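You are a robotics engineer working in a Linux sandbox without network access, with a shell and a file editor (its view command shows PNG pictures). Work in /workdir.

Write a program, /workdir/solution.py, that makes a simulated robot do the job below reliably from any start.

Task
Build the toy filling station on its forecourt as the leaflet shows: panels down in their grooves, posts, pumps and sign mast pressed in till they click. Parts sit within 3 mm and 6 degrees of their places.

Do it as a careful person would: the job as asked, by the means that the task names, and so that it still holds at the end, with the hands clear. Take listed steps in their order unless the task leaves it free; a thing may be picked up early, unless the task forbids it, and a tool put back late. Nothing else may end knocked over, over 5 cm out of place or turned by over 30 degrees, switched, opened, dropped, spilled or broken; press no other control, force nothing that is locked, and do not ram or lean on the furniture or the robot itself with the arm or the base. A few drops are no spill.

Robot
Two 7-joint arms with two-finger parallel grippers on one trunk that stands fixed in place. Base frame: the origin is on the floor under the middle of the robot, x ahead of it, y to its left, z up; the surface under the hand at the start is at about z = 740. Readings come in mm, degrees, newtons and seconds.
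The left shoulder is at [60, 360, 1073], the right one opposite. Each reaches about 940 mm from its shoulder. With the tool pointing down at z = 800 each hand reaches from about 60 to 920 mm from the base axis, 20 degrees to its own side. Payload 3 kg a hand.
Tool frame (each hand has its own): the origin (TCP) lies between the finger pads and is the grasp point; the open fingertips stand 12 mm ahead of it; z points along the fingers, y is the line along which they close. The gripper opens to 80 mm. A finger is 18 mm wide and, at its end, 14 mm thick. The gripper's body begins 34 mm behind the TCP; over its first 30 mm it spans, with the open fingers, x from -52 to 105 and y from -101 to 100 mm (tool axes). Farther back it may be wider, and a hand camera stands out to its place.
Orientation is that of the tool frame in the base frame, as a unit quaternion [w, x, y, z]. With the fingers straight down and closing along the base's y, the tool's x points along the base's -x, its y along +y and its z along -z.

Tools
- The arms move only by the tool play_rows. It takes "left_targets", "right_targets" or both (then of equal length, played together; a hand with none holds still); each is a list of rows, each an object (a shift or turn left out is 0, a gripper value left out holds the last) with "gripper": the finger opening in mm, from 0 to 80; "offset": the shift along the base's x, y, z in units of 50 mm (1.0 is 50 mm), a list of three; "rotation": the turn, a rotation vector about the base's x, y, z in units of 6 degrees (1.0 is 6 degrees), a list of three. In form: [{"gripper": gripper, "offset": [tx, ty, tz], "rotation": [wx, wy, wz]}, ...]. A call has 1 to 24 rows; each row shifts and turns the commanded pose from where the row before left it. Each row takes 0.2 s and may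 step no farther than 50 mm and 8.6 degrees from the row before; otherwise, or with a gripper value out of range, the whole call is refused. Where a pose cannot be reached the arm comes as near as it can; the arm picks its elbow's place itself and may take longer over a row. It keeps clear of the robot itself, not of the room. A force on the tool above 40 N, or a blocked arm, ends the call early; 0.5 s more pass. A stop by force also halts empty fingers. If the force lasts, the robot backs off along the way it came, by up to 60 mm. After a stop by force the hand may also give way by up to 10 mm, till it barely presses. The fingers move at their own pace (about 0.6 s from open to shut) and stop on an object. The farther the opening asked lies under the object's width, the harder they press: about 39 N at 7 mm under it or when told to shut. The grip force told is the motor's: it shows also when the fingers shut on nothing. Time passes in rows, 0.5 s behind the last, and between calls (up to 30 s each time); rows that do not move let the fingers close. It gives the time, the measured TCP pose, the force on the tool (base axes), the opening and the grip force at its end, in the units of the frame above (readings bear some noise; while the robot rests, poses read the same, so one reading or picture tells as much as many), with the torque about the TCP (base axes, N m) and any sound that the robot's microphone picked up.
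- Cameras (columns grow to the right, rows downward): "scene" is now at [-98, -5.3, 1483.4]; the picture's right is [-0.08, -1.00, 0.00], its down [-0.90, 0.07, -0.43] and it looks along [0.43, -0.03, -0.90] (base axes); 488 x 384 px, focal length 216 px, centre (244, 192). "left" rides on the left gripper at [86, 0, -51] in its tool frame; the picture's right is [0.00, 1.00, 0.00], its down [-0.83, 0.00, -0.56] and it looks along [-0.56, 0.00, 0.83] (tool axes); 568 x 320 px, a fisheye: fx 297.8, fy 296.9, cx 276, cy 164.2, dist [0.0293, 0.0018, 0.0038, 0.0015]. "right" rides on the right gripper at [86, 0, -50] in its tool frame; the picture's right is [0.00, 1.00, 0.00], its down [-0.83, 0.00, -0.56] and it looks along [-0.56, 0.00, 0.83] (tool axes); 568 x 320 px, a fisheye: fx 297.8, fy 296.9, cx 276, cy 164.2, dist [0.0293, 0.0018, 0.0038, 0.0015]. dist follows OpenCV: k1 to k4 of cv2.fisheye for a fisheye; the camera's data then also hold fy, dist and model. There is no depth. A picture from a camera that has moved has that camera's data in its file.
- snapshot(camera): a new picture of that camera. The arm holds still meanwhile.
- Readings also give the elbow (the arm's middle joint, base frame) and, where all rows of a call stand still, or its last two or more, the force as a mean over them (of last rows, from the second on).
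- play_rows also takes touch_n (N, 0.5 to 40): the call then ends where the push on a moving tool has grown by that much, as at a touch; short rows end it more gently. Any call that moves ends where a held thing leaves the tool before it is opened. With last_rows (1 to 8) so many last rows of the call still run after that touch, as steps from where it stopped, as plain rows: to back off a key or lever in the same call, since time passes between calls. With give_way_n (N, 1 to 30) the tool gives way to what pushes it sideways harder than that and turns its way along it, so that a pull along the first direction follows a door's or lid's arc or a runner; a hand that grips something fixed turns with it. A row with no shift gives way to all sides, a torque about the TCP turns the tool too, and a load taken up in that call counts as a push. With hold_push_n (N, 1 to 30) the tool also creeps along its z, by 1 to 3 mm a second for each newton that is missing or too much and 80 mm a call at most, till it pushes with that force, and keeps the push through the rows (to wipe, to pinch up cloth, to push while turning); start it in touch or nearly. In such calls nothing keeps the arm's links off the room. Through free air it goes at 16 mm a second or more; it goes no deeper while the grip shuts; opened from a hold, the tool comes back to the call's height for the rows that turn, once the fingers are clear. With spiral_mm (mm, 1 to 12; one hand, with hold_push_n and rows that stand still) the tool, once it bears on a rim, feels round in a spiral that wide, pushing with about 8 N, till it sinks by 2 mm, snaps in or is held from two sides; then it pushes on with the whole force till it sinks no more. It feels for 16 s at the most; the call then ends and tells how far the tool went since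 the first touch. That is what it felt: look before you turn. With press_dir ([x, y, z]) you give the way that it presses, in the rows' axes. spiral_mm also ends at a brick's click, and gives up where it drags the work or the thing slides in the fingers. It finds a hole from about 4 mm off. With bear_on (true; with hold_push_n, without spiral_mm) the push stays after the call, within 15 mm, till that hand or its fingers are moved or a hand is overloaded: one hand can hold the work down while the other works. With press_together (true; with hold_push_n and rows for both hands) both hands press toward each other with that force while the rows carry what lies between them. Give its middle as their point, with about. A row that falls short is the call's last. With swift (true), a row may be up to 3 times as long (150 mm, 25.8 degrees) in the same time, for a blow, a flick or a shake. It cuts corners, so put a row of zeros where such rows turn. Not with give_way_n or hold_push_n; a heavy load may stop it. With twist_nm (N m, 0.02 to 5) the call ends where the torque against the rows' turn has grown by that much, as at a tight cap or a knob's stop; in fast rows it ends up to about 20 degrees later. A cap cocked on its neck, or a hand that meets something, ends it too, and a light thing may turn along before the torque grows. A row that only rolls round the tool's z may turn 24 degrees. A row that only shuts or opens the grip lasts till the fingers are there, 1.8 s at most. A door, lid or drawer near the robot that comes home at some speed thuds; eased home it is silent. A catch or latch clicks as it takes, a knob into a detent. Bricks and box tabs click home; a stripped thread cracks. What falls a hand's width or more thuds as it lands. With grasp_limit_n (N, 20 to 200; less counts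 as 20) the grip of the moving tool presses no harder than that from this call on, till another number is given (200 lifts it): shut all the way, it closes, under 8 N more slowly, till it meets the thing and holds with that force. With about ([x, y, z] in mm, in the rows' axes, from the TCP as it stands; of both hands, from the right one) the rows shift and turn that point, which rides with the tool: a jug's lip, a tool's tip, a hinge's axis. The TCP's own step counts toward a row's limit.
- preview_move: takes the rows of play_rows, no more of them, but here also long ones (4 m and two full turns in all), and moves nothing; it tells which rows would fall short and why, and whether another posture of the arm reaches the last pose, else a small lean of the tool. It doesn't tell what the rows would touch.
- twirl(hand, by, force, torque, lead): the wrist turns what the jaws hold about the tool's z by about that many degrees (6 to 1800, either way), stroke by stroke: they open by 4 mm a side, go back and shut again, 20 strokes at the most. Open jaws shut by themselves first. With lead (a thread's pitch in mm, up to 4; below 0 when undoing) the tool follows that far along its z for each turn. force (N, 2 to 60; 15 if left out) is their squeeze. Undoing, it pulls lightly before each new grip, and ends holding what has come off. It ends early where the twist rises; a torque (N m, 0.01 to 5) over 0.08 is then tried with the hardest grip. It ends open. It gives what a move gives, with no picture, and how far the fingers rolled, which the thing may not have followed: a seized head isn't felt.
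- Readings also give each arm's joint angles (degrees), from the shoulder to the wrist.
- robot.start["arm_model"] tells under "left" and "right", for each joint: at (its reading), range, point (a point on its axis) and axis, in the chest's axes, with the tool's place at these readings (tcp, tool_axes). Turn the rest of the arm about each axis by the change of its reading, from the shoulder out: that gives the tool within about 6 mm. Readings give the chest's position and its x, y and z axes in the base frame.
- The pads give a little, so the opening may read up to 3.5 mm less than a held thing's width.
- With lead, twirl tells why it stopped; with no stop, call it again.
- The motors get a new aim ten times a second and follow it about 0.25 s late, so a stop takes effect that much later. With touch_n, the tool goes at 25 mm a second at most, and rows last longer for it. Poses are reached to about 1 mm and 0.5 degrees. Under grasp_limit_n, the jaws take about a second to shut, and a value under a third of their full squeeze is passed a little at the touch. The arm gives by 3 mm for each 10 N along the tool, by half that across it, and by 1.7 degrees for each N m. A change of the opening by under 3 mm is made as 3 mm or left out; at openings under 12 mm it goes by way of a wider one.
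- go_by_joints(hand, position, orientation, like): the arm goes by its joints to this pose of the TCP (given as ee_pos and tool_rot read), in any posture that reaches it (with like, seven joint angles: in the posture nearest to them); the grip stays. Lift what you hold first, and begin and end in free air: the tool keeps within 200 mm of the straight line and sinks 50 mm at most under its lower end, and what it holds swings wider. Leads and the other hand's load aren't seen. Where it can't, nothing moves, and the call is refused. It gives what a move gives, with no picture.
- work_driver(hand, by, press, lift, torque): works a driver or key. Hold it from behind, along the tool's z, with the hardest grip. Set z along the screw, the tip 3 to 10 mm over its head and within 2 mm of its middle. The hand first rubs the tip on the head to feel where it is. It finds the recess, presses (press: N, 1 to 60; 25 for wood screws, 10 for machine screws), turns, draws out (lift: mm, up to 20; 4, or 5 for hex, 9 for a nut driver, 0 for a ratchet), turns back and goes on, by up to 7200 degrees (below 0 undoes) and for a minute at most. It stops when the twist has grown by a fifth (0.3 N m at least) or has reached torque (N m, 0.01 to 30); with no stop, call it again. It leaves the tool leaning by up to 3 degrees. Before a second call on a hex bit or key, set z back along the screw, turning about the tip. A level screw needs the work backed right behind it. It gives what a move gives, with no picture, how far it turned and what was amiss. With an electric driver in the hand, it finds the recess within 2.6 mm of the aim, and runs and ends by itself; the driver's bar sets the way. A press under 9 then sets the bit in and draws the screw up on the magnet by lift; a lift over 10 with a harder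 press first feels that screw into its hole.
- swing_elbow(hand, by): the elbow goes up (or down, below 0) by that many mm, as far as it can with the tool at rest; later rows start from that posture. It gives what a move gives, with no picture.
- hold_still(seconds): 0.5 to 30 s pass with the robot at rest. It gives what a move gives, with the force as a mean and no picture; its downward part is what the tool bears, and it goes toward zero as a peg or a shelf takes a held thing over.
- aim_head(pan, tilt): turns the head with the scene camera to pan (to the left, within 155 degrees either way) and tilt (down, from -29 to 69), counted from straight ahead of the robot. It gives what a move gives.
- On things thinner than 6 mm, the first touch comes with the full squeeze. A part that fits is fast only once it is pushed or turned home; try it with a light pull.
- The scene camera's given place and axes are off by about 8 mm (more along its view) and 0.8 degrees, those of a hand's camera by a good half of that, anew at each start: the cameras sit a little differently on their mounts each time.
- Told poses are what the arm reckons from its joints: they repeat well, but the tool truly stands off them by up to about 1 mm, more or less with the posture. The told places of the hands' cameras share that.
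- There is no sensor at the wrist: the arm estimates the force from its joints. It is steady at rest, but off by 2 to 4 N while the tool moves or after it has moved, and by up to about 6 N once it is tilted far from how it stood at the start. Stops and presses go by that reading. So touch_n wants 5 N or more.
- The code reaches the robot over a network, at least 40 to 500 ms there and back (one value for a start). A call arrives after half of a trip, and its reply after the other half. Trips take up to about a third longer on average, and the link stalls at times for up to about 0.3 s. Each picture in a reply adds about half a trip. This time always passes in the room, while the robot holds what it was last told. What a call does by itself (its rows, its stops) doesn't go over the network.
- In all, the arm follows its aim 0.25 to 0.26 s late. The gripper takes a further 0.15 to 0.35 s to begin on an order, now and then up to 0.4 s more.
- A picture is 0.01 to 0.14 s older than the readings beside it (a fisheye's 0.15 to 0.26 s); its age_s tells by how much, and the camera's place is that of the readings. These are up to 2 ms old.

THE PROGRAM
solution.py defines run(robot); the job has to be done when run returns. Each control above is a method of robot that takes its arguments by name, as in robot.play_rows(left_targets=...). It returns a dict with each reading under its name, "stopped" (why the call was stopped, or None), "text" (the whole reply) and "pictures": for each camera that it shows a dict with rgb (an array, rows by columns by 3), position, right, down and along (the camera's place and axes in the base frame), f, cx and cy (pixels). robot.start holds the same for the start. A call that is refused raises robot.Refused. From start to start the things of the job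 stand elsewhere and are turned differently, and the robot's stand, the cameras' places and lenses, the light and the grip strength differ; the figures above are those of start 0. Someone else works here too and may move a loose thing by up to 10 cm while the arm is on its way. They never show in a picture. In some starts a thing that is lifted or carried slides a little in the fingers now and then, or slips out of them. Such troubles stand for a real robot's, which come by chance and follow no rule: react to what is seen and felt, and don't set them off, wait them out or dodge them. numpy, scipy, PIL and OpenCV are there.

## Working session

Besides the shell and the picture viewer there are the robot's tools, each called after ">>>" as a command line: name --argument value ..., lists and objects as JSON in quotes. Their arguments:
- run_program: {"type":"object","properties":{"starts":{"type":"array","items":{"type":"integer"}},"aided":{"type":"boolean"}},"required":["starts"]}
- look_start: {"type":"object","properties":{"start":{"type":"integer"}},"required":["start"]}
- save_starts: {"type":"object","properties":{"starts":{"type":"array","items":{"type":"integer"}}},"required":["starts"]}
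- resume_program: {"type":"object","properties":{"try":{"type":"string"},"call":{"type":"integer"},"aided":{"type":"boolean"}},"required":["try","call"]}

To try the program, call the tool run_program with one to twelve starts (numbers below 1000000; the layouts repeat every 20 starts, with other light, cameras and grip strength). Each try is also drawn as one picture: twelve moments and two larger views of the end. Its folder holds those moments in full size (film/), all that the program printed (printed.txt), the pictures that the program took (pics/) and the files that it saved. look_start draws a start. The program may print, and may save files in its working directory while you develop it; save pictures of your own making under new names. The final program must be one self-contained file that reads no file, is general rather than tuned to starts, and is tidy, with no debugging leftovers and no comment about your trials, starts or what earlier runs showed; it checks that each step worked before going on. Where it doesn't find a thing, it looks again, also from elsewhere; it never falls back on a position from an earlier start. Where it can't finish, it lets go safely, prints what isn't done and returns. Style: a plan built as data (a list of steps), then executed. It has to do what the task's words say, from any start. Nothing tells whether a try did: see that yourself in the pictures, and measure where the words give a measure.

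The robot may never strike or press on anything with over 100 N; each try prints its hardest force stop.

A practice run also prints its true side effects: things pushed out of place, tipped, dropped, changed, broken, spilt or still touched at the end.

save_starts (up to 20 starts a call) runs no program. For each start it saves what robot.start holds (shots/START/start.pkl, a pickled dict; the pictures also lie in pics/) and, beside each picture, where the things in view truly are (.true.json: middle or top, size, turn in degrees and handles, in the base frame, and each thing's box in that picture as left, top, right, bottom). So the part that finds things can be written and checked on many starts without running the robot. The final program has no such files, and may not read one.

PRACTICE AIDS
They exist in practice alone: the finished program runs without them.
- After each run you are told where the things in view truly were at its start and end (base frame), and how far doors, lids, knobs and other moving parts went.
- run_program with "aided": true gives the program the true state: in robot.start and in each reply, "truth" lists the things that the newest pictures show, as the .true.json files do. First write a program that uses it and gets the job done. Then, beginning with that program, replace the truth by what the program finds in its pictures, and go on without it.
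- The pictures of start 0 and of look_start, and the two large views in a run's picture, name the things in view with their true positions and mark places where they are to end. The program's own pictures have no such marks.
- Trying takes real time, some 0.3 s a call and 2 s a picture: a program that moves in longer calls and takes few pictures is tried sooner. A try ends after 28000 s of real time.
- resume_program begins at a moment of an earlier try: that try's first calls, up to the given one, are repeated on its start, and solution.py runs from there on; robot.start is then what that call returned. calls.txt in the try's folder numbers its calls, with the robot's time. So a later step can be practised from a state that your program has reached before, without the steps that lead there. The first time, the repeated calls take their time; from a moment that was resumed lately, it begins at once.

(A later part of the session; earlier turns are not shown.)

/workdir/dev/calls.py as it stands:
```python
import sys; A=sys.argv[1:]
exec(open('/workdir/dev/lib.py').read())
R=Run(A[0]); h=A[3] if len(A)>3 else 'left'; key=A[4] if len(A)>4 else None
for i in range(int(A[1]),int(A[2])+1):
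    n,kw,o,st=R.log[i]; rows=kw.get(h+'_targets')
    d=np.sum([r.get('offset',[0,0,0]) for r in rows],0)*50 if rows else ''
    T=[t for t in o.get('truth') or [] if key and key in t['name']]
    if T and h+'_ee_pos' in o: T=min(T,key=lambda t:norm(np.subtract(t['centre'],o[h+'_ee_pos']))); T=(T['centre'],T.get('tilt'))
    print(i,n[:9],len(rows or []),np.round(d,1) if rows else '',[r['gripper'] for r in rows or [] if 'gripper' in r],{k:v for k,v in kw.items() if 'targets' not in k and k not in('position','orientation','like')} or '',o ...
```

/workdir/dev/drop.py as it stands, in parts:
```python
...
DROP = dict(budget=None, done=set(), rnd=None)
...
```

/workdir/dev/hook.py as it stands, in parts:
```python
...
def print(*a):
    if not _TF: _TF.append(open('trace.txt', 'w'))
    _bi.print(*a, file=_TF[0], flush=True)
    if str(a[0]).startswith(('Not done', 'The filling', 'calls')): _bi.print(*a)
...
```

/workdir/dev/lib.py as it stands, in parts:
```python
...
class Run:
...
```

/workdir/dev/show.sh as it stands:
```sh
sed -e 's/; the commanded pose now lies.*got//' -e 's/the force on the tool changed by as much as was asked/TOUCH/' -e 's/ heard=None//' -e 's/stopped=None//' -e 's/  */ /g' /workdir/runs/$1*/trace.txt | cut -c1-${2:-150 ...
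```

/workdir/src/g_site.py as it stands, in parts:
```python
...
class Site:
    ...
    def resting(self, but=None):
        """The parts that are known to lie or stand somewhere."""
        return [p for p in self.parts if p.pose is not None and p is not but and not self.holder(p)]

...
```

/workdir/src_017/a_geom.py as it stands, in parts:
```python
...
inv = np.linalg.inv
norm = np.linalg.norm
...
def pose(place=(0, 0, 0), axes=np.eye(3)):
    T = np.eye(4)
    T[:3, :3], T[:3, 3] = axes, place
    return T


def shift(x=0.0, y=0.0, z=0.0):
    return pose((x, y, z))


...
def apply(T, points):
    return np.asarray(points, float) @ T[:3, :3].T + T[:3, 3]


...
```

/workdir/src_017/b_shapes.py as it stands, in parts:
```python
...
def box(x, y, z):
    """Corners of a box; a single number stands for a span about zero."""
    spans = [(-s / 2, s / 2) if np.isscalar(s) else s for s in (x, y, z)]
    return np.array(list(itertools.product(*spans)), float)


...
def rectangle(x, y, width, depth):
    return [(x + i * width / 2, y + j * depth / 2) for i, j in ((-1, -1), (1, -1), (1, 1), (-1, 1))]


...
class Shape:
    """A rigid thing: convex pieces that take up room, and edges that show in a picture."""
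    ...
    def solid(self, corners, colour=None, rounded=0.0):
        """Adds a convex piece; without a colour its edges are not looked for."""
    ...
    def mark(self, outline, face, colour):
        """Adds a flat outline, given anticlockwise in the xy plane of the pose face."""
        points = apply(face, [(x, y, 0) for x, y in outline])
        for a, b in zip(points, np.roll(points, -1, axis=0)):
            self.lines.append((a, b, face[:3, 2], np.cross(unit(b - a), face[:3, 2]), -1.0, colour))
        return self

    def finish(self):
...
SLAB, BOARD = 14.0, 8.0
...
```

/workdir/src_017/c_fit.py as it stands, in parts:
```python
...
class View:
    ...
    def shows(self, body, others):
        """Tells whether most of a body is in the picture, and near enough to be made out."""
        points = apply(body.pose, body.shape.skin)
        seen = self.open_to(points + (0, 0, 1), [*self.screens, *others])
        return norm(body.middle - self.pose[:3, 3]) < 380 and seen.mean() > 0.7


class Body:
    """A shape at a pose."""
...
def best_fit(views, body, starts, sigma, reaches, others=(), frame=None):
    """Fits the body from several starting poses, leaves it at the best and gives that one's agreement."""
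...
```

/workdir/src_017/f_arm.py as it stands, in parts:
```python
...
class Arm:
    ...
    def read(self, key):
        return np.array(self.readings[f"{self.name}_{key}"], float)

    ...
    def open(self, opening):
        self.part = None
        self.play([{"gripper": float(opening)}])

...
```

```bash
cd /workdir && python dev/brief.py 018 | cut -c1-330 | grep -v '^ *[a-z0-9 ]*: *(looks [0-9], stops 0)' | head -90; grep -c "FORCED DROP" runs/018*/trace.txt
```

```text
# 018_start105 The filling station is built. | calls 752 cpu 257 wall 1679
   survey: insp 0.85 e1 x2 (looks 0, stops 0)
   post 1: DROP@72; it slipped out of the fingers; insp 0.67 e0 (looks 2, stops 0)
   yellow wall: DROP@249; it slipped out of the fingers; insp 0.84 e1 (looks 1, stops 0)
   blue window: DROP@302; it slipped out of the fingers; insp 0.79 e1 x3; detour@311 x2; the fingers did not get hold of it; insp 0.57 e0 x2 (looks 2, stops 0)
   roof: DROP@444; it slipped out of the fingers; insp 0.91 e0 (looks 1, stops 0)
   sign mast: DROP@511; it slipped out of the fingers; insp 0.75 e1 (looks 3, stops 0)
   ramp: DROP@683; it slipped out of the fingers; insp 0.76 e0 (looks 3, stops 0)
# 018_start106 The filling station is built. | calls 653 cpu 201 wall 1488
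   survey: insp 0.81 e1 x3 (looks 0, stops 0)
   red door: DROP@287; it slipped out of the fingers; insp 0.82 e1 x2; drag@296 (looks 2, stops 0)
   red pump: DROP@458; it slipped out of the fingers; insp 0.85 e1 (looks 2, stops 0)
   green pump: DROP@545; it slipped out of the fingers; insp 0.75 e1 (looks 4, stops 0)
# 018_start107 The filling station is built. | calls 616 cpu 178 wall 1264
   survey: insp 0.85 e1 x4 (looks 0, stops 0)
   yellow wall: DROP@216; it slipped out of the fingers; insp 0.85 e0 (looks 1, stops 0)
   red door: DROP@310; it slipped out of the fingers; insp 0.81 e1 (looks 1, stops 0)
   roof: DROP@332; it slipped out of the fingers; insp 0.85 e1 (looks 1, stops 0)
   green pump: DROP@498; it slipped out of the fingers; insp 0.64 e2 (looks 2, stops 0)
# 018_start108 The filling station is built. | calls 692 cpu 200 wall 1639
   survey: insp 0.77 e1 x3 (looks 0, stops 0)
   post 1: DROP@77; it slipped out of the fingers; insp 0.74 e1 (looks 1, stops 0)
   yellow wall: pop@306 (looks 2, stops 0)
   roof: DROP@390; it slipped out of the fingers; insp 0.85 e1 (looks 1, stops 0)
   green pump: detour@545; insp 0.80 e1 x2 (looks 2, stops 0)
# 018_start109 The filling station is built. | calls 1086 cpu 986 wall 3461
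   survey: insp 0.79 e1 x2 (looks 0, stops 0)
   post 1: DROP@73; it slipped out of the fingers; insp 0.51 e3 x2; insp 0.61 e2 x2 (looks 3, stops 0)
   post 2: DROP@162; it slipped out of the fingers x2; insp 0.74 e1 x24; drag@171 x18; insp 0.59 e80 x21; detour@452; lost red pump placed=False@478; the fingers did not get hold of it (looks 3, stops 0)
   blue window: DROP@699; it slipped out of the fingers; insp 0.71 e1 (looks 1, stops 0)
   sign mast: DROP@825; it slipped out of the fingers; insp 0.67 e1 (looks 2, stops 0)
   red pump: DROP@898; it slipped out of the fingers; insp 0.78 e1 (looks 2, stops 0)
   ramp: DROP@1035; it slipped out of the fingers; insp 0.69 e1 (looks 1, stops 0)
# 018_start111 The filling station is built. | calls 658 cpu 194 wall 1406
   survey: insp 0.81 e1 x2 (looks 0, stops 0)
   post 1: DROP@70; it slipped out of the fingers; insp 0.70 e0 (looks 1, stops 0)
   post 3: DROP@152 (looks 2, stops 0)
   post 4: DROP@196; it slipped out of the fingers; insp 0.71 e0 (looks 2, stops 0)
   roof: DROP@359; it slipped out of the fingers; insp 0.83 e1 (looks 1, stops 0)
   sign mast: DROP@425; it slipped out of the fingers; insp 0.80 e1 (looks 4, stops 0)
# 018_start112 The filling station is built. | calls 706 cpu 238 wall 1634
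   yellow wall: DROP@196; it slipped out of the fingers; insp 0.84 e2 (looks 1, stops 0)
   blue window: DROP@251 (looks 2, stops 0)
   roof: insp 0.91 e1 x2; DROP@342; it slipped out of the fingers (looks 1, stops 0)
   red pump: DROP@472; it slipped out of the fingers; insp 0.83 e1 x3; drag@481; insp 0.00 e127 x2; detour@502 (looks 3, stops 0)
   green pump: DROP@599; it slipped out of the fingers; insp 0.67 e1 (looks 3, stops 0)
# 018_start115 Not done: red pump | calls 708 cpu 353 wall 1724
   survey: insp 0.71 e0 x3 (looks 0, stops 0)
   post 4: DROP@202; it slipped out of the fingers; insp 0.62 e1 x3 (looks 1, stops 0)
   red pump: the left arm did not get there; insp 0.81 e1 x9; DROP@474; it slipped out of the fingers; detour@490; the fingers did not get hold of it x6; FAILED (looks 1, stops 0)
   green pump: DROP@629; it slipped out of the fingers; insp 0.76 e1 (looks 1, stops 0)
   ramp: DROP@656; it slipped out of the fingers; insp 0.79 e1 (looks 1, stops 0)
runs/018_start105/trace.txt:6
runs/018_start106/trace.txt:3
runs/018_start107/trace.txt:4
runs/018_start108/trace.txt:2
runs/018_start109/trace.txt:6
runs/018_start111/trace.txt:5
runs/018_start112/trace.txt:5
runs/018_start115/trace.txt:4
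```

```bash
cd /workdir && sh dev/show.sh 018_start109 200 | sed -n '/== post 2/,/== post 3/p' | cut -c1-190 | head -60; echo; sh dev/show.sh 018_start115 200 | sed -n '/== red pump/,/== green/p' | cut -c1-190 | head -50
```

```text
== post 2 364.8
 [150] route 1.8s l w16.0 at[ 0. 0. 59.] lean10 yaw1 c1.2+0.0 -> l w16.0 at[ 0. 0. 59.] lean10 yaw1 c0.3+0.0 
 [152] go_by_joints right True [ 430. -310. 1035.] elbow [ -20.2 -346.8 1389. ]
 [156] refit_lying post 3 0.59 v=1 n=1 [409. 385. 792.] err 1 tilt 0/0 d=173
 [156] refit_lying post 3 0.61 v=1 n=5 [409. 385. 792.] err 1 tilt 0/0 d=173
 [162] FORCED DROP post 2
 [164] play_rows heard=thud
 [165] LOST post 2 placed=False
post 2: it slipped out of the fingers
 [171] refit_lying post 2 0.74 v=2 n=8 [449. 310. 756.] err 1 tilt 90/90 d=280
 [171] NO ROUTE
 [171] drag l w0.0 at[ 5. -21. 35.] lean0 yaw0 c0.8+1.5 [ 10.35 -38.64 0. ] [449. 310. 756.]
 [175] play_rows stopped=stopped in row 5 (left hand): the force on the tool passed its limit at 40 N (the readings are from after the stop); the commanded pose is now the measured one
 [176] play_rows stopped=stopped in row 2 (left hand): the force on the tool passed its limit at 40 N (the readings are from after the stop); the commanded pose is now the measured one
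 [177] LOST post 2 placed=False
 [183] refit_lying post 2 0.76 v=2 n=8 [449. 309. 758.] err 2 tilt 90/90 d=275
 [183] NO ROUTE
 [183] drag l w0.0 at[ 5. -21. 34.] lean0 yaw-0 c0.8+1.4 [-5.18 19.32 0. ] [449. 309. 758.]
 [187] play_rows stopped=stopped in row 7 (left hand): TOUCH
 [188] play_rows stopped=stopped in row 4 (left hand): the force on the tool passed its limit at 40 N (the readings are from after the stop); the commanded pose is now the measured one
 [189] LOST post 2 placed=False
 [195] refit_lying post 2 0.87 v=2 n=8 [449. 317. 755.] err 1 tilt 90/90 d=274
 [195] NO ROUTE
 [195] drag l w0.0 at[ 5. -21. 34.] lean0 yaw-0 c0.8+1.6 [ 0. 10. 0.] [449. 317. 755.]
 [199] play_rows stopped=stopped in row 5 (left hand): TOUCH
 [201] LOST post 2 placed=False
 [207] refit_lying post 2 0.65 v=2 n=8 [449. 325. 755.] err 1 tilt 90/90 d=274
 [207] NO ROUTE
 [207] drag l w0.0 at[ -0. -21. 35.] lean0 yaw-0 c0.9+2.1 [ 0. 160. 0.] [449. 325. 755.]
 [211] play_rows stopped=stopped in row 6 (left hand): TOUCH
 [212] play_rows stopped=stopped in row 4 (left hand): the force on the tool passed its limit at 40 N (the readings are from after the stop); the commanded pose is now the measured one
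 [213] LOST post 2 placed=False
 [219] refit_lying post 2 0.59 v=2 n=7 [337. 432. 759.] err 80 tilt 84/0 d=290
 [219] refit_lying post 2 0.61 v=2 n=7 [337. 433. 759.] err 81 tilt 84/0 d=290
 [225] refit_lying post 2 0.46 v=2 n=7 [336. 432. 758.] err 82 tilt 84/0 d=228
 [225] refit_lying post 2 0.51 v=2 n=7 [336. 432. 758.] err 82 tilt 91/0 d=228
 [228] refit_lying post 2 0.52 v=1 n=1 [336. 451. 755.] err 83 tilt 90/0 d=319
 [228] refit_lying post 2 0.32 v=1 n=1 [447. 329. 754.] err 6 tilt 90/90 d=345
 [228] refit_lying post 2 0.53 v=1 n=1 [338. 403. 755.] err 84 tilt 90/0 d=332
 [228] refit_lying post 2 0.58 v=1 n=1 [337. 435. 755.] err 82 tilt 90/0 d=322
 [234] refit_lying post 2 0.88 v=2 n=7 [452. 331. 756.] err 0 tilt 89/90 d=230
 [234] NO ROUTE
 [234] drag l w0.0 at[ -0. -22. 35.] lean0 yaw0 c0.9+1.7 [ 0. 160. 0.] [452. 331. 756.]
 [238] play_rows stopped=stopped in row 5 (left hand): TOUCH
 [239] play_rows stopped=stopped in row 4 (left hand): the force on the tool passed its limit at 40 N (the readings are from after the stop); the commanded pose is now the measured one
 [240] LOST post 2 placed=False
 [246] refit_lying post 2 0.36 v=2 n=7 [329. 447. 751.] err 91 tilt 90/0 d=299
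 [246] refit_lying post 2 0.39 v=2 n=7 [337. 463. 781.] err 78 tilt 23/0 d=268
 [252] refit_lying post 2 0.40 v=2 n=7 [329. 466. 790.] err 85 tilt 0/0 d=196
 [252] refit_lying post 2 0.54 v=2 n=7 [336. 427. 755.] err 84 tilt 90/0 d=232
 [255] refit_lying red door 0.69 v=1 n=5 [503. 299. 781.] err 3 tilt 0/0 d=345
 [255] refit_lying post 2 0.48 v=1 n=1 [337. 451. 755.] err 83 tilt 90/0 d=318
 [255] refit_lying post 2 0.53 v=1 n=1 [338. 403. 755.] err 83 tilt 90/0 d=332
 [255] refit_lying post 2 0.57 v=1 n=1 [337. 402. 755.] err 83 tilt 90/0 d=333
 [255] refit_lying post 2 0.57 v=1 n=1 [337. 420. 755.] err 84 tilt 90/0 d=327
 [261] refit_lying post 2 0.79 v=2 n=7 [454. 337. 756.] err 1 tilt 89/90 d=231
 [261] NO ROUTE
 [261] drag l w0.0 at[ 5. -22. 35.] lean0 yaw-0 c0.7+1.4 [ 0. 160. 0.] [454. 337. 756.]
 [265] play_rows stopped=stopped in row 5 (left hand): TOUCH
 [266] play_rows stopped=stopped in row 4 (left hand): the force on the tool passed its limit at 40 N (the readings are from after the stop); the commanded pose is now the measured one

== red pump 751.1
 [435] route 6.9s l w27.9 at[ 0. -8. 10.] lean0 yaw-101 c4.6+0.0 -> r w19.8 at[ 0. 0. 44.] lean0 yaw90 c0.2+1.1 meet [ 587. -130. 922.]
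 [438] (row 12: the arm would meet the other arm; short by 6.0 mm and 0.0 degrees)
 [439] (row 1: the arm would meet the other arm; short by 19.0 mm and 0.0 degrees)
red pump: the left arm did not get there
 [439] LOST red pump placed=False
 [447] refit_lying red pump 0.81 v=2 n=7 [ 433. -277. 759.] err 1 tilt 90/90 d=268
 [447] route 16.7s r w27.9 at[ 0. -4. 9.] lean20 yaw-101 c3.8+0.0 -> l w19.8 at[ 1. 0. 48.] lean10 yaw90 c1.7+1.2 meet [ 587. -130. 942.]
 [449] go_by_joints right True [ 439. -245. 941.] elbow [ 165.7 -488.8 1352.9]
 [451] refit_lying red pump 0.56 v=1 n=1 [ 434. -276. 758.] err 1 tilt 90/90 d=150
 [451] refit_lying red pump 0.58 v=1 n=5 [ 434. -277. 758.] err 1 tilt 90/90 d=150
 [457] route 2.7s -> l w19.8 at[ 1. 0. 48.] lean10 yaw90 c1.7+1.2 meet [ 587. -130. 942.]
 [459] go_by_joints right True [ 589. -145. 988.] elbow [ 198. -345. 1368.]
 [465] held 0.98/58 moved [-0.15 -0.65 0.58 -0.07 -0.27 0.02] gap 27.5
 [474] FORCED DROP red pump
 [476] play_rows heard=thud
 [477] LOST red pump placed=False
red pump: it slipped out of the fingers
 [485] refit_lying red pump 0.83 v=2 n=7 [ 611. -139. 757.] err 1 tilt 90/90 d=273
 [485] route 11.8s l w27.9 at[ 0. -8. 10.] lean0 yaw-68 c2.2+2.5 -> r w19.8 at[ 0. 0. 44.] lean0 yaw90 c1.2+1.1 meet [ 587. -130. 922.]
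 [490] refit_lying green pump 0.54 v=1 n=1 [ 575. -188. 758.] err 1 tilt 89/90 d=181
 [490] refit_lying green pump 0.54 v=1 n=5 [ 575. -188. 758.] err 1 tilt 89/90 d=181
 [490] NO ROUTE
 [490] detour r w27.9 at[ 0. -4. 11.] lean9 yaw112 c0.7+0.5 -> r w27.9 at[ 0. -4. 11.] lean10 yaw90 c1.2+0.3 [ 652.4 -208.78 760.8 ]
 [504] play_rows stopped=stopped in row 20 (right hand): TOUCH
 [507] LOST red pump placed=False
 [513] refit_lying red pump 0.82 v=2 n=7 [ 655. -219. 757.] err 1 tilt 90/90 d=269
 [513] route 9.6s r w27.9 at[ 0. -8. 10.] lean0 yaw-89 c1.3+0.5 -> l w19.8 at[ 1. 0. 48.] lean10 yaw90 c2.7+1.2 meet [ 587. -130. 923.]
 [519] play_rows stopped=stopped in row 6 (right hand): TOUCH
red pump: the fingers did not get hold of it
 [521] LOST red pump placed=False
 [527] refit_lying red pump 0.86 v=2 n=7 [ 655. -219. 758.] err 1 tilt 90/90 d=269
 [527] route 10.5s r w27.9 at[ 0. -8. 10.] lean0 yaw-89 c2.3+0.5 -> l w19.8 at[ 1. 0. 48.] lean10 yaw90 c3.7+1.2 meet [ 587. -130. 923.]
 [532] play_rows stopped=stopped in row 6 (right hand): TOUCH
red pump: the fingers did not get hold of it
 [534] LOST red pump placed=False
 [540] refit_lying red pump 0.80 v=2 n=7 [ 655. -219. 758.] err 1 tilt 90/90 d=269
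 [540] route 7.1s l w27.9 at[ 0. -8. 9.] lean10 yaw-89 c7.6+0.5 -> r w19.8 at[ 0. 0. 48.] lean0 yaw90 c1.6+0.7 meet [ 587. -130. 931.]
 [545] refit_lying green pump 0.65 v=1 n=5 [ 575. -188. 757.] err 2 tilt 89/90 d=153
 [547] play_rows stopped=stopped in row 6 (left hand): TOUCH
red pump: the fingers did not get hold of it
 [549] LOST red pump placed=False
 [557] refit_lying red pump 0.84 v=2 n=7 [ 655. -219. 757.] err 1 tilt 90/90 d=269
 [557] route 6.7s r w27.9 at[ 0. -8. 10.] lean0 yaw-90 c3.3+0.5 -> l w19.8 at[ 1. 0. 48.] lean10 yaw90 c4.7+1.2 meet [ 587. -130. 923.]
 [563] play_rows stopped=stopped in row 6 (right hand): TOUCH
red pump: the fingers did not get hold of it
 [565] LOST red pump placed=False
 [571] refit_lying red pump 0.86 v=2 n=7 [ 655. -219. 758.] err 1 tilt 90/90 d=269
 [571] route 14.1s r w27.9 at[ 0. -8. 10.] lean1 yaw-89 c4.3+0.5 -> l w19.8 at[ 1. 0. 48.] lean10 yaw90 c5.7+1.2 meet [ 587. -130. 923.]
 [576] play_rows stopped=stopped in row 6 (right hand): TOUCH
```

```bash
cd /workdir && python dev/calls.py 018_start109 174 177 left post | cut -c1-220;python dev/calls.py 018_start109 186 189 left post | cut -c1-220; python dev/calls.py 018_start109 198 201 left post | cut -c1-220; python dev/calls.py 018_start115 518 520 right 'red toy' | cut -c1-220; cat dev/pics.py; python dev/pics.py 018_start109:171 018_start109:234 018_start115:517 018_start115:513
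```

```text
174 play_rows 5 [ -0.5   0.3 -49.8] []  [453.3, 313.2, 781.4] [2.4, 0.0, 0.9] 0.0 24.2  ([450.0, 310.0, 756.0], 90)
175 play_rows 13 [  0.   0. -25.] [] {'touch_n': 6} [453.3, 313.2, 776.4] [1.0, -0.4, -0.3] 6.0 3.3  ([450.0, 310.0, 756.0], 90)
176 play_rows 7 [ 10.4 -38.6   0. ] [] {'hold_push_n': 7, 'press_dir': [0, 0, -1]} [454.6, 309.8, 776.3] [1.1, 0.7, 1.2] 0.0 0.1  ([450.0, 310.0, 756.0], 90)
177 play_rows 5 [ 0.  0. 55.] []  [454.5, 310.1, 831.0] [0.8, -0.4, -1.2] 0.0 0.0  ([450.0, 310.0, 756.0], 90)
186 play_rows 5 [ -0.    0.3 -49.2] []  [453.3, 312.4, 784.5] [1.4, -0.4, 1.5] 0.0 27.6  ([450.0, 310.0, 756.0], 90)
187 play_rows 13 [  0.   0. -25.] [] {'touch_n': 6} [453.0, 312.5, 776.5] [2.4, 0.5, -0.2] 0.0 27.1  ([450.0, 310.0, 756.0], 90)
188 play_rows 4 [-5.2 19.3  0. ] [] {'hold_push_n': 7, 'press_dir': [0, 0, -1]} [450.7, 326.4, 777.0] [0.6, 1.1, 0.2] 0.0 0.1  ([449.0, 318.0, 756.0], 90)
189 play_rows 5 [ 0.  0. 55.] []  [449.8, 325.5, 831.2] [1.3, 1.3, -1.0] 0.0 0.1  ([449.0, 318.0, 756.0], 90)
198 play_rows 5 [ -0.    0.1 -50. ] []  [453.1, 320.7, 781.6] [1.7, 0.0, 0.0] 0.0 27.4  ([449.0, 318.0, 756.0], 90)
199 play_rows 13 [  0.   0. -25.] [] {'touch_n': 6} [453.4, 321.0, 776.4] [0.9, -0.4, 1.9] 0.0 27.2  ([449.0, 318.0, 756.0], 90)
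200 play_rows 2 [ 0. 10.  0.] [] {'hold_push_n': 7, 'press_dir': [0, 0, -1]} [454.2, 330.0, 776.3] [2.0, -2.3, 7.8] 0.0 27.4  ([450.0, 325.0, 756.0], 90)
201 play_rows 5 [ 0.  0. 55.] []  [453.4, 330.9, 828.5] [1.3, -0.1, -0.5] 0.0 27.2  ([449.0, 325.0, 756.0], 90)
518 play_rows 4 [ -0.4  -0.7 -30.2] [34.9]  [655.4, -207.3, 790.8] [0.4, -0.1, 0.1] 35.4 0.0  ([655.0, -218.0, 758.0], 90)
519 play_rows 6 [ -0.1   0.4 -25.5] [] {'touch_n': 12} [656.0, -207.1, 771.5] [0.5, 0.7, 0.2] 35.4 0.0  ([655.0, -218.0, 758.0], 90)
520 play_rows 1 [0 0 0] [34.9]  [655.1, -207.0, 771.6] [1.8, 0.3, 0.4] 35.4 0.4  ([655.0, -218.0, 758.0], 90)
"""python dev/pics.py RUN:N ... shows the first snapshots from call N on."""
exec(open('/workdir/dev/lib.py').read())
ims=[]; cache={}
for a in sys.argv[1:]:
    r,n=a.split(':'); R=cache.setdefault(r,None) or Run(r); cache[r]=R; n=min(i for i in R.snaps if i>=int(n))
    o=RP.decode(R.log[n][2]); p=list(o['pictures'].values())[0]; im=p['rgb'][::-1,::-1].copy()
    cv2.putText(im,f'{r[-3:]}:{n}',(2,14),0,.5,(255,0,255),1); ims.append(im)
tile(ims,2)
(648, 1144, 3)
```

View /tmp/m.png

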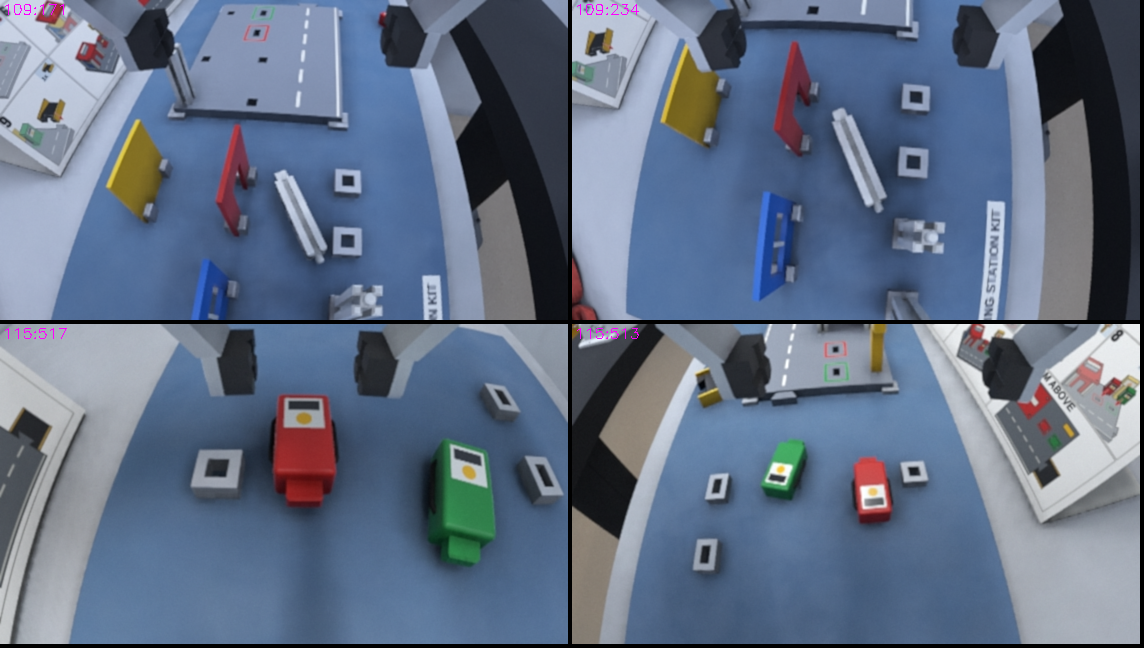

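```bash
cd /workdir && sed -n 172,178p runs/018_start109/calls.txt | cut -c1-150; cat > dev/x2.py <<'EOF'
exec(open('/workdir/dev/lib.py').read())
def sock(w,d,hw,hd,top=-3):
    s=Shape().solid(box(w,d,(-SLAB,top)),'grey'); s.mark(rectangle(0,0,hw,hd),shift(z=top),'dark'); return s.finish()
items=[('mast',245,96,sock(21,21,11,11)),('p1',245,-101,sock(27,19,17,9)),('p2',315,-101,sock(27,19,17,9)),('post1',-185,-95,sock(21,21,11,11)),('post2',-240,-95,sock(21,21,11,11))]
for run in ('018_start115','018_start109','017_start40','017_start43'):
    R=Run(run); acc={k[0]:[] for k in items}
    for n in R.snaps[12:]:
        if R.log[n][1]['camera']=='scene': continue
        site,arm,view=R.site(n)
        for nm,x,y,sh in items:
            at=site.ground.pose@shift(x,y); b=Body(sh,at)
            if norm(b.middle-view.pose[:3,3])<300 and view.shows(b,site.resting()) and len(acc[nm])<5:
                s=best_fit([view],b,[at@shift(i,j) for i in(-4,0,4) for j in(-4,0,4)],(4,4,.1,.1,.1,.5),(6,3,2),site.resting())
                if s>0.5: acc[nm].append(np.r_[apply(inv(site.ground.pose),b.pose[:3,3])[:2],s])
    print(run,{k:(np.round(np.median(v,0),1).tolist(),len(v)) for k,v in acc.items() if v})
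EOF
timeout 500 python dev/x2.py
```

```text
172 423.7 s play_rows
173 425.5 s play_rows
174 427.2 s play_rows
175 429.0 s play_rows
176 430.1 s play_rows
177 432.0 s play_rows
178 434.8 s play_rows
018_start115 {'mast': ([245.1, 88.9, 0.6], 5), 'p1': ([244.7, -101.8, 0.7], 5), 'p2': ([314.6, -101.8, 0.6], 5), 'post1': ([-185.3, -93.8, 0.5], 5), 'post2': ([-240.6, -94.1, 0.6], 5)}
018_start109 {'mast': ([245.2, 88.7, 0.6], 5), 'p1': ([245.1, -101.9, 0.6], 5), 'p2': ([314.6, -102.0, 0.5], 5), 'post1': ([-184.3, -93.4, 0.7], 5), 'post2': ([-240.2, -93.6, 0.7], 5)}
017_start40 {'mast': ([245.5, 89.8, 0.6], 5), 'p1': ([245.6, -100.6, 0.6], 5), 'p2': ([314.9, -100.2, 0.6], 2), 'post1': ([-185.8, -95.0, 0.7], 5), 'post2': ([-241.1, -94.8, 0.6], 5)}
017_start43 {'mast': ([244.8, 90.4, 0.7], 5), 'p1': ([245.0, -99.6, 0.7], 5), 'p2': ([315.2, -99.6, 0.6], 4), 'post1': ([-184.4, -95.9, 0.6], 5), 'post2': ([-239.8, -95.7, 0.6], 5)}
```

```bash
cd /workdir && cat > solution.py <<'EOF'
import numpy as np
def run(robot):
    def go(label, way, n, **o):
        r = robot.play_rows(left_targets=[{"offset": (np.array(way) / n / 50).tolist()}] * n, **o)
        t = min((t for t in r.get("truth") or [] if "post" in t["name"]), key=lambda t: np.linalg.norm(np.subtract(t["centre"], r["left_ee_pos"])), default=None)
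        print(label, way, r["left_ee_pos"], r["left_ft_force"], r["left_finger_gap"], r["left_grip_force"], (r["stopped"] or "")[:60], t and (t["centre"], t["yaw"], t["tilt"]))
        return r
    robot.snapshot(camera="left")
    for i in range(8): go("down", (0, 0, -1.0), 1)
    for i in range(4): go("side", (0, 4, 0), 2)
    go("side", (0, -30, 0), 8)
    go("up", (0, 0, 10), 2)
    robot.play_rows(left_targets=[{"gripper": 4.0}]); robot.play_rows(left_targets=[{}])
    go("touch", (0, 0, -20), 10, touch_n=6)
    go("down", (0, 0, -2), 1)
    go("side", (0, 20, 0), 5)
    go("side", (0, -20, 0), 5)
    go("down", (0, 0, -2), 1)
    go("side", (0, 20, 0), 5)
    go("side", (0, -20, 0), 5)
EOF
```

```text
(no output)
```

>>> resume_program --try "018_start109" --call 174 --aided true

```text
start 109: the program ran to its end; ended at 456 s after 24 calls; force stops 3, the hardest at 40 N; side effects: none; picture: runs/019_start109/film.png
truly, at the start (base frame, mm): red door panel middle [500.0, 300.0, 782.0], turned -90.0 degrees; blue window panel middle [500.0, 400.0, 782.0], turned -90.0 degrees; yellow wall panel middle [585.0, 300.0, 782.0], turned -90.0 degrees; red shop roof middle [457.0, -341.0, 762.0], turned -6.0 degrees; black toy ramp middle [497.0, -185.0, 758.0], turned -61.0 degrees; grooved post middle [410.0, 275.0, 792.0], turned -90.0 degrees; grooved post middle [410.0, 330.0, 792.0], turned -90.0 degrees; grooved post middle [410.0, 385.0, 792.0], turned -90.0 degrees; grooved post middle [410.0, 440.0, 792.0], turned -90.0 degrees; red toy fuel pump middle [323.0, 5.0, 758.0], turned 36.0 degrees; green toy fuel pump middle [516.0, -100.0, 758.0], turned 69.0 degrees; yellow sign mast middle [574.0, -220.0, 755.0], turned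 -84.0 degrees; toy forecourt middle [505.0, 84.0, 755.0], turned -90.0 degrees; filling station kit board middle [490.0, 70.0, 752.0], turned -90.0 degrees; filling station leaflet middle [803.0, 81.0, 873.0], turned -93.0 degrees
truly, at the end (base frame, mm): red door panel middle [500.0, 300.0, 782.0], turned -90.0 degrees; blue window panel middle [500.0, 400.0, 782.0], turned -90.0 degrees; yellow wall panel middle [585.0, 300.0, 782.0], turned -90.0 degrees; red shop roof middle [457.0, -341.0, 762.0], turned -6.0 degrees; black toy ramp middle [497.0, -185.0, 758.0], turned -61.0 degrees; grooved post middle [581.0, 193.0, 796.0], turned -180.0 degrees; grooved post middle [452.0, 327.0, 756.0], turned 116.0 degrees; grooved post middle [410.0, 385.0, 792.0], turned -90.0 degrees; grooved post middle [410.0, 440.0, 792.0], turned -90.0 degrees; red toy fuel pump middle [323.0, 5.0, 758.0], turned 36.0 degrees; green toy fuel pump middle [516.0, -100.0, 758.0], turned 69.0 degrees; yellow sign mast middle [574.0, -220.0, 755.0], turned -84.0 degrees; toy forecourt middle [505.0, 85.0, 755.0], turned -90.0 degrees; filling station kit board middle [490.0, 70.0, 752.0], turned -90.0 degrees; red t-shirt middle [783.0, 552.0, 772.0], its own corners (two of the hem, then the upper outer ends) [[704.0, 547.0, 741.0], [776.0, 556.0, 741.0], [832.0, 453.0, 741.0], [728.0, 628.0, 741.0]], the middle of its top edge [866.0, 530.0, 745.0], 20% lying open; filling station leaflet middle [803.0, 81.0, 873.0], turned -93.0 degrees
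down (0, 0, -1.0) [453.1, 313.3, 780.5] [1.9, 0.5, 0.8] 0.0 24.3  ([450.0, 310.0, 756.0], -145.0, 90)
down (0, 0, -1.0) [453.4, 313.3, 779.7] [1.7, -0.5, 0.7] 0.0 24.1  ([450.0, 310.0, 756.0], -145.0, 90)
down (0, 0, -1.0) [453.2, 313.3, 778.9] [1.8, 0.3, 0.9] 0.0 24.8  ([450.0, 310.0, 756.0], -145.0, 90)
down (0, 0, -1.0) [453.1, 313.1, 777.8] [1.4, 0.1, 0.2] 0.0 24.5  ([450.0, 310.0, 756.0], -145.0, 90)
down (0, 0, -1.0) [453.3, 313.2, 776.7] [1.4, 0.5, -0.7] 0.0 24.8  ([450.0, 310.0, 756.0], -145.0, 90)
down (0, 0, -1.0) [453.4, 313.2, 776.4] [1.5, 0.3, 1.6] 0.0 24.6  ([450.0, 310.0, 756.0], 29.0, 90)
down (0, 0, -1.0) [453.4, 313.2, 776.4] [0.5, 0.7, 5.2] 0.0 24.7  ([450.0, 310.0, 756.0], 33.0, 90)
down (0, 0, -1.0) [453.4, 313.2, 776.4] [-0.4, 0.9, 8.0] 0.0 24.2  ([450.0, 310.0, 756.0], 33.0, 90)
side (0, 4, 0) [454.2, 315.9, 776.3] [0.1, -3.3, 6.6] 0.0 24.7  ([451.0, 313.0, 756.0], 80.0, 90)
side (0, 4, 0) [454.3, 320.1, 776.3] [0.6, -3.4, 7.8] 0.0 24.4  ([451.0, 317.0, 756.0], 34.0, 90)
side (0, 4, 0) [454.2, 324.0, 776.2] [2.4, -2.8, 6.3] 0.0 24.6  ([451.0, 321.0, 756.0], 152.0, 90)
side (0, 4, 0) [454.3, 328.3, 776.4] [0.9, -3.9, 7.0] 0.0 24.1  ([451.0, 325.0, 756.0], 34.0, 90)
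side (0, -30, 0) [454.6, 324.4, 776.7] [1.8, 0.8, 0.8] 6.0 3.8 stopped in row 3 (left hand): the force on the tool passed i ([450.0, 320.0, 756.0], 23.0, 90)
up (0, 0, 10) [454.0, 324.2, 786.1] [1.2, 0.2, -1.4] 0.0 0.2  ([450.0, 319.0, 756.0], -62.0, 90)
touch (0, 0, -20) [453.7, 324.4, 776.4] [1.6, 1.4, 0.9] 3.9 0.1 stopped in row 7 (left hand): the force on the tool changed  ([451.0, 319.0, 756.0], 159.0, 90)
down (0, 0, -2) [453.8, 324.4, 776.4] [0.2, 1.8, 6.3] 3.9 0.0  ([451.0, 319.0, 756.0], 36.0, 90)
side (0, 20, 0) [454.8, 344.0, 776.4] [1.0, -2.6, 6.0] 3.9 0.5  ([452.0, 335.0, 756.0], 105.0, 90)
side (0, -20, 0) [454.2, 332.3, 776.5] [1.0, 0.4, -0.3] 3.9 0.0 stopped in row 5 (left hand): the force on the tool passed i ([452.0, 325.0, 756.0], 94.0, 90)
down (0, 0, -2) [454.4, 332.3, 776.5] [-0.5, 1.0, 5.5] 3.9 0.1  ([452.0, 325.0, 756.0], 37.0, 90)
side (0, 20, 0) [453.8, 339.9, 776.4] [0.7, -0.3, 0.3] 3.9 0.1 stopped in row 4 (left hand): the force on the tool passed i ([452.0, 329.0, 756.0], -78.0, 90)
side (0, -20, 0) [453.7, 319.4, 776.6] [0.9, 1.1, -0.3] 3.9 0.0  ([452.0, 327.0, 756.0], 116.0, 90)
```

```bash
cd /workdir && cat > solution.py <<'EOF'
import numpy as np
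def run(robot):
    def go(label, way, n, **o):
        r = robot.play_rows(left_targets=[{"offset": (np.array(way) / n / 50).tolist()}] * n, **o)
        t = min((t for t in r.get("truth") or [] if "post" in t["name"]), key=lambda t: np.linalg.norm(np.subtract(t["centre"], r["left_ee_pos"])), default=None)
        if label: print(label, r["left_ee_pos"], r["left_ft_force"][2], "STOP" if r["stopped"] else "", t and t["centre"])
        return r
    robot.snapshot(camera="left")
    for depth, pace in ((0.7, 2), (0.7, 5), (1.5, 1.5)):
        for sign in (1, -1, 1, -1):
            go("", (0, 0, -12), 8, touch_n=5)
            go("", (0, 0, -depth), 1)
            go(f"d{depth} p{pace} {sign}", (0, 24 * sign, 0), int(24 / pace))
            go("", (0, 0, 4), 1)
EOF
```

```text
(no output)
```

>>> resume_program --try "018_start109" --call 174 --aided true

```text
start 109: the program ran to its end; ended at 507 s after 49 calls; force stops 4, the hardest at 40 N; side effects: none; picture: runs/020_start109/film.png
truly, at the start (base frame, mm): red door panel middle [500.0, 300.0, 782.0], turned -90.0 degrees; blue window panel middle [500.0, 400.0, 782.0], turned -90.0 degrees; yellow wall panel middle [585.0, 300.0, 782.0], turned -90.0 degrees; red shop roof middle [457.0, -341.0, 762.0], turned -6.0 degrees; black toy ramp middle [497.0, -185.0, 758.0], turned -61.0 degrees; grooved post middle [410.0, 275.0, 792.0], turned -90.0 degrees; grooved post middle [410.0, 330.0, 792.0], turned -90.0 degrees; grooved post middle [410.0, 385.0, 792.0], turned -90.0 degrees; grooved post middle [410.0, 440.0, 792.0], turned -90.0 degrees; red toy fuel pump middle [323.0, 5.0, 758.0], turned 36.0 degrees; green toy fuel pump middle [516.0, -100.0, 758.0], turned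 69.0 degrees; yellow sign mast middle [574.0, -220.0, 755.0], turned -84.0 degrees; toy forecourt middle [505.0, 84.0, 755.0], turned -90.0 degrees; filling station kit board middle [490.0, 70.0, 752.0], turned -90.0 degrees; filling station leaflet middle [803.0, 81.0, 873.0], turned -93.0 degrees
truly, at the end (base frame, mm): red door panel middle [500.0, 300.0, 782.0], turned -90.0 degrees; blue window panel middle [500.0, 400.0, 782.0], turned -90.0 degrees; yellow wall panel middle [585.0, 300.0, 782.0], turned -90.0 degrees; red shop roof middle [457.0, -341.0, 762.0], turned -6.0 degrees; black toy ramp middle [497.0, -185.0, 758.0], turned -61.0 degrees; grooved post middle [581.0, 193.0, 796.0], turned -180.0 degrees; grooved post middle [454.0, 304.0, 756.0], turned -62.0 degrees; grooved post middle [410.0, 385.0, 792.0], turned -90.0 degrees; grooved post middle [410.0, 440.0, 792.0], turned -90.0 degrees; red toy fuel pump middle [323.0, 5.0, 758.0], turned 36.0 degrees; green toy fuel pump middle [516.0, -100.0, 758.0], turned 69.0 degrees; yellow sign mast middle [574.0, -220.0, 755.0], turned -84.0 degrees; toy forecourt middle [505.0, 85.0, 755.0], turned -90.0 degrees; filling station kit board middle [490.0, 70.0, 752.0], turned -90.0 degrees; filling station leaflet middle [803.0, 81.0, 873.0], turned -93.0 degrees; red t-shirt middle [783.0, 552.0, 772.0], its own corners (two of the hem, then the upper outer ends) [[704.0, 547.0, 741.0], [776.0, 556.0, 741.0], [832.0, 453.0, 741.0], [728.0, 628.0, 741.0]], the middle of its top edge [866.0, 530.0, 745.0], 20% lying open
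d0.7 p2 1 [453.5, 336.9, 776.2] 3.0  [451.0, 334.0, 756.0]
d0.7 p2 -1 [453.6, 313.4, 776.5] 2.1  [451.0, 311.0, 756.0]
d0.7 p2 1 [453.9, 337.6, 776.3] 1.7  [452.0, 336.0, 756.0]
d0.7 p2 -1 [453.6, 313.3, 776.2] 2.9  [451.0, 311.0, 756.0]
d0.7 p5 1 [453.6, 317.2, 776.5] 1.0 STOP [451.0, 313.0, 756.0]
d0.7 p5 -1 [453.7, 314.4, 776.3] -1.0 STOP [452.0, 311.0, 756.0]
d0.7 p5 1 [454.4, 321.0, 776.2] 0.0 STOP [452.0, 313.0, 756.0]
d0.7 p5 -1 [454.5, 300.4, 776.5] 0.2 STOP [453.0, 305.0, 756.0]
d1.5 p1.5 1 [455.5, 323.7, 776.4] 4.5  [454.0, 328.0, 756.0]
d1.5 p1.5 -1 [455.6, 300.8, 776.4] 4.6  [455.0, 305.0, 756.0]
d1.5 p1.5 1 [454.8, 323.2, 776.5] 4.6  [454.0, 328.0, 756.0]
d1.5 p1.5 -1 [455.5, 300.5, 776.4] 5.1  [455.0, 305.0, 756.0]
```

```bash
cd /workdir && sh dev/show.sh 018_start105 200 | sed -n '/== blue window/,/== red door/p' | cut -c1-190 | head -32; echo; sh dev/show.sh 018_start112 200 | sed -n '/== red pump/,/== green/p' | cut -c1-190 | head -24; sh dev/show.sh 018_start109 200 | sed -n '/== post 2/,/== post 3/p' | grep -A22 detour | cut -c1-190 | head -40
```

```text
== blue window 517.4
 [290] route 0.6s l w4.0 at[ 0. 0. 60.] lean10 yaw-90 c0.4+0.0 -> l w4.0 at[ 0. 0. 60.] lean10 yaw-0 c0.3+0.0 
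 [302] FORCED DROP blue window
 [304] play_rows heard=thud
 [305] LOST blue window placed=False
blue window: it slipped out of the fingers
 [311] refit_lying blue window 0.79 v=2 n=8 [376. 170. 750.] err 1 tilt 90/90 d=311
 [311] NO ROUTE
 [311] detour l w62.8 at[ 0. -10. 62.] lean1 yaw-114 c1.5+0.0 -> l w62.8 at[ 0. -10. 62.] lean0 yaw-0 c1.4+0.0 [547.62 379.56 759.94]
 [317] play_rows stopped=stopped in row 1 (left hand): the force on the tool passed its limit at 40 N (the readings are from after the stop); the commanded pose is now the measured one
blue window: the fingers did not get hold of it
 [320] LOST blue window placed=False
 [326] refit_lying blue window 0.88 v=2 n=7 [376. 168. 750.] err 1 tilt 90/90 d=273
 [326] NO ROUTE
 [326] detour l w62.8 at[ 0. -10. 62.] lean0 yaw67 c1.8+0.5 -> l w62.8 at[ 0. -10. 62.] lean0 yaw-90 c1.3+0.0 [575.22 351.96 759.94]
 [328] go_by_joints left True [387. 193. 939.] elbow [ 23.9 334.9 1397.1]
 [340] play_rows stopped=stopped in row 21 (left hand): TOUCH
 [343] LOST blue window placed=False
 [349] refit_lying blue window 0.57 v=2 n=8 [575. 380. 750.] err 0 tilt 90/90 d=272
 [349] refit_lying blue window 0.57 v=2 n=7 [575. 380. 750.] err 0 tilt 90/90 d=272
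 [355] refit_lying blue window 0.78 v=2 n=7 [575. 380. 750.] err 0 tilt 90/90 d=230
 [355] route 1.9s l w62.8 at[ 0. -10. 18.] lean0 yaw-90 c1.1+0.0 -> r w4.0 at[ 0. 0. 60.] lean10 yaw180 c1.7+0.0 meet [ 485. -130. 925.]
 [364] route 1.5s -> r w4.0 at[ 0. 0. 60.] lean10 yaw180 c1.7+0.0 meet [ 485. -130. 924.]
 [371] held 0.99/110 moved [-1.47 0.08 0.75 -0.05 -0.2 0.02] gap 61.5
 [383] vantage yaw-105 lean26 d318
 [388] held 0.96/103 0.77/150 moved [ 0.38 -0.23 -0.32 -0.28 0.04 -0.27] gap 3.4
 [391] push h=72.3 nose [ 0.11 -0.46] [-0.15 0.08 -0.09] F [-0.3 1.3 -1.9] 
 [392] push h=1.9 nose [ 0.01 -0.28] [-0.15 0.08 -0.09] F [-1. 3.8 2.4] 
 [400] sits [-0.57 0.96 1.02 0.56 1.33 -0.2 ]
== red door 756.7

== red pump 772.7
 [445] route 11.1s l w27.9 at[ 0. -8. 41.] lean20 yaw-124 c4.3+0.0 -> r w19.8 at[ 0. 0. 48.] lean0 yaw91 c0.6+0.7 meet [ 585. -130. 922.]
 [456] route 2.0s -> r w19.8 at[ 0. 0. 48.] lean0 yaw91 c0.6+0.7 meet [ 585. -130. 922.]
 [463] held 0.87/67 moved [-0.61 0.64 0.16 -0.12 -0.29 0.06] gap 27.2
 [472] FORCED DROP red pump
 [475] LOST red pump placed=False
red pump: it slipped out of the fingers
 [481] refit_lying red pump 0.83 v=2 n=8 [605. -19. 771.] err 1 tilt 89/90 d=255
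 [481] NO ROUTE
 [481] drag r w0.0 at[ 0. -23. -5.] lean0 yaw40 c0.1+1.4 [ -36.23 -135.23 0. ] [605. -19. 771.]
 [485] play_rows stopped=stopped in row 5 (right hand): TOUCH
 [486] play_rows stopped=stopped in row 23 (right hand): the force on the tool passed its limit at 40 N (the readings are from after the stop); the commanded pose is now the measured one
 [487] LOST red pump placed=False
 [493] refit_lying red pump 0.00 v=2 n=7 [ 569. -154. 771.] err 127 tilt 89/90 d=254
 [493] refit_lying red pump 0.27 v=2 n=7 [600. -58. 785.] err 30 tilt 113/90 d=258
 [496] refit_lying red pump 0.42 v=1 n=1 [603. -20. 771.] err 12 tilt 90/90 d=348
 [496] refit_lying red pump 0.27 v=1 n=1 [605. -46. 793.] err 25 tilt 180/90 d=314
 [496] refit_lying red pump 0.43 v=1 n=1 [604. -28. 775.] err 5 tilt 90/90 d=339
 [496] refit_lying red pump 0.25 v=1 n=1 [603. -46. 793.] err 25 tilt 179/90 d=314
 [496] refit_lying red pump 0.32 v=1 n=1 [603. -49. 793.] err 27 tilt 180/90 d=313
 [502] refit_lying red pump 0.84 v=2 n=7 [603. -32. 771.] err 1 tilt 90/90 d=211
 [502] NO ROUTE
 [502] detour r w27.9 at[ 0. -9. -4.] lean40 yaw-94 c4.8+2.0 -> r w27.9 at[ 0. -9. -4.] lean40 yaw90 c5.0+1.4 [ 560.32 -144.63 765.98]
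 [515] play_rows stopped=stopped in row 21 (right hand): TOUCH
 [452] detour l w16.0 at[ 0. -10. 70.] lean30 yaw-51 c3.1+1.1 -> l w16.0 at[ 0. -10. 70.] lean30 yaw-90 c5.7+1.6 [366.41 126.32 763.93]
 [455] refit_lying post 2 0.49 v=1 n=1 [462. 453. 757.] err 3 tilt 88/90 d=178
 [455] refit_lying post 2 0.49 v=1 n=5 [459. 455. 757.] err 3 tilt 90/90 d=175
 [464] play_rows stopped=stopped in row 19 (left hand): TOUCH
 [467] LOST post 2 placed=False
 [475] refit_lying post 2 0.72 v=2 n=7 [366. 92. 756.] err 1 tilt 90/90 d=265
 [475] route 4.2s r w16.0 at[ 0. -6. 14.] lean0 yaw91 c0.6+0.0 -> l w16.0 at[ 0. 0. 59.] lean0 yaw-89 c0.0+0.0 meet [486. -80. 928.]
 [478] refit_lying red pump 0.00 v=1 n=1 [320. 11. 755.] err 8 tilt 90/90 d=120
 [478] refit_lying red pump 0.31 v=1 n=5 [319. 11. 756.] err 7 tilt 90/90 d=119
 [478] LOST red pump placed=False
 [484] route 4.4s -> l w16.0 at[ 0. 0. 59.] lean0 yaw-89 c0.0+0.0 meet [486. -80. 928.]
 [486] go_by_joints stopped=stopped (right hand): the held thing left the tool; the commanded pose is now the measured one heard=thud
 [486] LOST post 2 placed=False
post 2: it slipped out of the fingers
 [492] refit_lying post 2 0.47 v=2 n=7 [379. 43. 757.] err 2 tilt 90/90 d=265
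 [492] refit_lying post 2 0.65 v=2 n=7 [379. 41. 756.] err 1 tilt 91/90 d=266
 [498] refit_lying red pump 0.72 v=2 n=7 [323. 5. 756.] err 2 tilt 90/90 d=265
 [498] route 4.5s r w16.0 at[ 0. 6. 14.] lean2 yaw94 c0.3+0.2 -> l w16.0 at[ 0. 0. 59.] lean0 yaw-179 c0.1+0.0 meet [486. -80. 928.]
post 2: the fingers did not get hold of it
 [507] LOST post 2 placed=False
 [513] refit_lying post 2 0.62 v=2 n=7 [386. 122. 760.] err 4 tilt 97/90 d=272
 [513] NO ROUTE
 [513] drag l w0.0 at[ 7. -25. 31.] lean0 yaw-80 c0.5+0.0 [-10. 0. 0.] [386. 122. 760.]
```

```bash
cd /workdir && python dev/calls.py 018_start105 314 320 left window | cut -c1-200; python dev/calls.py 018_start109 500 507 right post | cut -c1-200; python dev/pics.py 018_start105:314 018_start109:501 018_start109:478 018_start112:493
```

```text
314 snapshot 0  [] {'camera': 'left'} None None None None  [{'name': 'blue window panel', 'centre': [377.0, 169.0, 750.0], 'size': [63.0, 4.0, 69.0], 'yaw': 156.0, 'tilt': 90, 'foot_top_z': [748.0, 75
315 play_rows 4 [  0.8  -1.1 -30.1] [76.8]  [388.1, 194.1, 785.8] [-0.3, -0.8, 0.8] 76.4 0.2  ([377.0, 169.0, 750.0], 90)
316 play_rows 6 [ -0.1   0.3 -25.2] [] {'touch_n': 12} [387.8, 194.6, 760.4] [-0.1, -1.7, 1.6] 76.4 0.8  ([377.0, 169.0, 750.0], 90)
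317 play_rows 1 [0 0 0] [0.0]  [387.7, 194.5, 760.3] [-1.0, -0.9, 4.0] 72.5 0.3  ([376.0, 167.0, 750.0], 90)
318 play_rows 1 [0 0 0] []  [387.4, 194.6, 760.3] [0.3, -1.1, 2.3] 72.2 0.0  ([376.0, 167.0, 750.0], 90)
319 play_rows 1 [0 0 0] [76.8]  [387.3, 194.6, 760.3] [-0.6, -1.0, 0.9] 76.2 0.3  ([376.0, 167.0, 750.0], 90)
320 play_rows 6 [ 0.6 -0.  55.3] []  [387.9, 194.8, 815.5] [-0.6, 0.1, -0.3] 76.2 0.0  ([376.0, 167.0, 750.0], 90)
500 play_rows 6 [ -0.9   0.6 -72.2] [30.0]  [378.1, 22.6, 817.0] [-0.6, 0.4, 1.5] 30.2 0.1  ([380.0, 41.0, 756.0], 90)
501 snapshot 0  [] {'camera': 'right'} None None None None  [{'name': 'grooved post', 'centre': [581.0, 193.0, 796.0], 'size': [16.0, 16.0, 87.0], 'yaw': -180.0, 'tilt': 0, 'foot_top_z': [752.0, 839.0
502 play_rows 4 [  2.7  -1.5 -29.3] [30.0]  [380.8, 21.2, 788.1] [-2.3, -1.3, 2.0] 30.2 0.0  ([388.0, 122.0, 756.0], 90)
503 play_rows 6 [  0.2  -0.6 -25.4] [] {'touch_n': 12} [381.2, 20.7, 762.7] [-0.7, -1.1, 0.9] 30.2 0.2  ([388.0, 122.0, 756.0], 90)
504 play_rows 1 [0 0 0] [0.0]  [381.2, 20.9, 763.2] [-0.8, -1.6, 0.6] 0.0 26.6  ([388.0, 122.0, 756.0], 90)
505 play_rows 1 [0 0 0] []  [381.2, 20.9, 763.1] [-0.8, -1.7, 0.5] 0.0 26.6  ([388.0, 122.0, 756.0], 90)
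506 play_rows 1 [0 0 0] [30.0]  [381.2, 20.9, 763.1] [-0.7, -1.7, 0.6] 29.9 0.1  ([388.0, 122.0, 756.0], 90)
507 play_rows 6 [-0.6  0.8 54.6] []  [380.4, 21.4, 817.3] [-2.6, 0.1, -1.2] 29.9 0.1  ([388.0, 122.0, 756.0], 90)
(648, 1144, 3)
```

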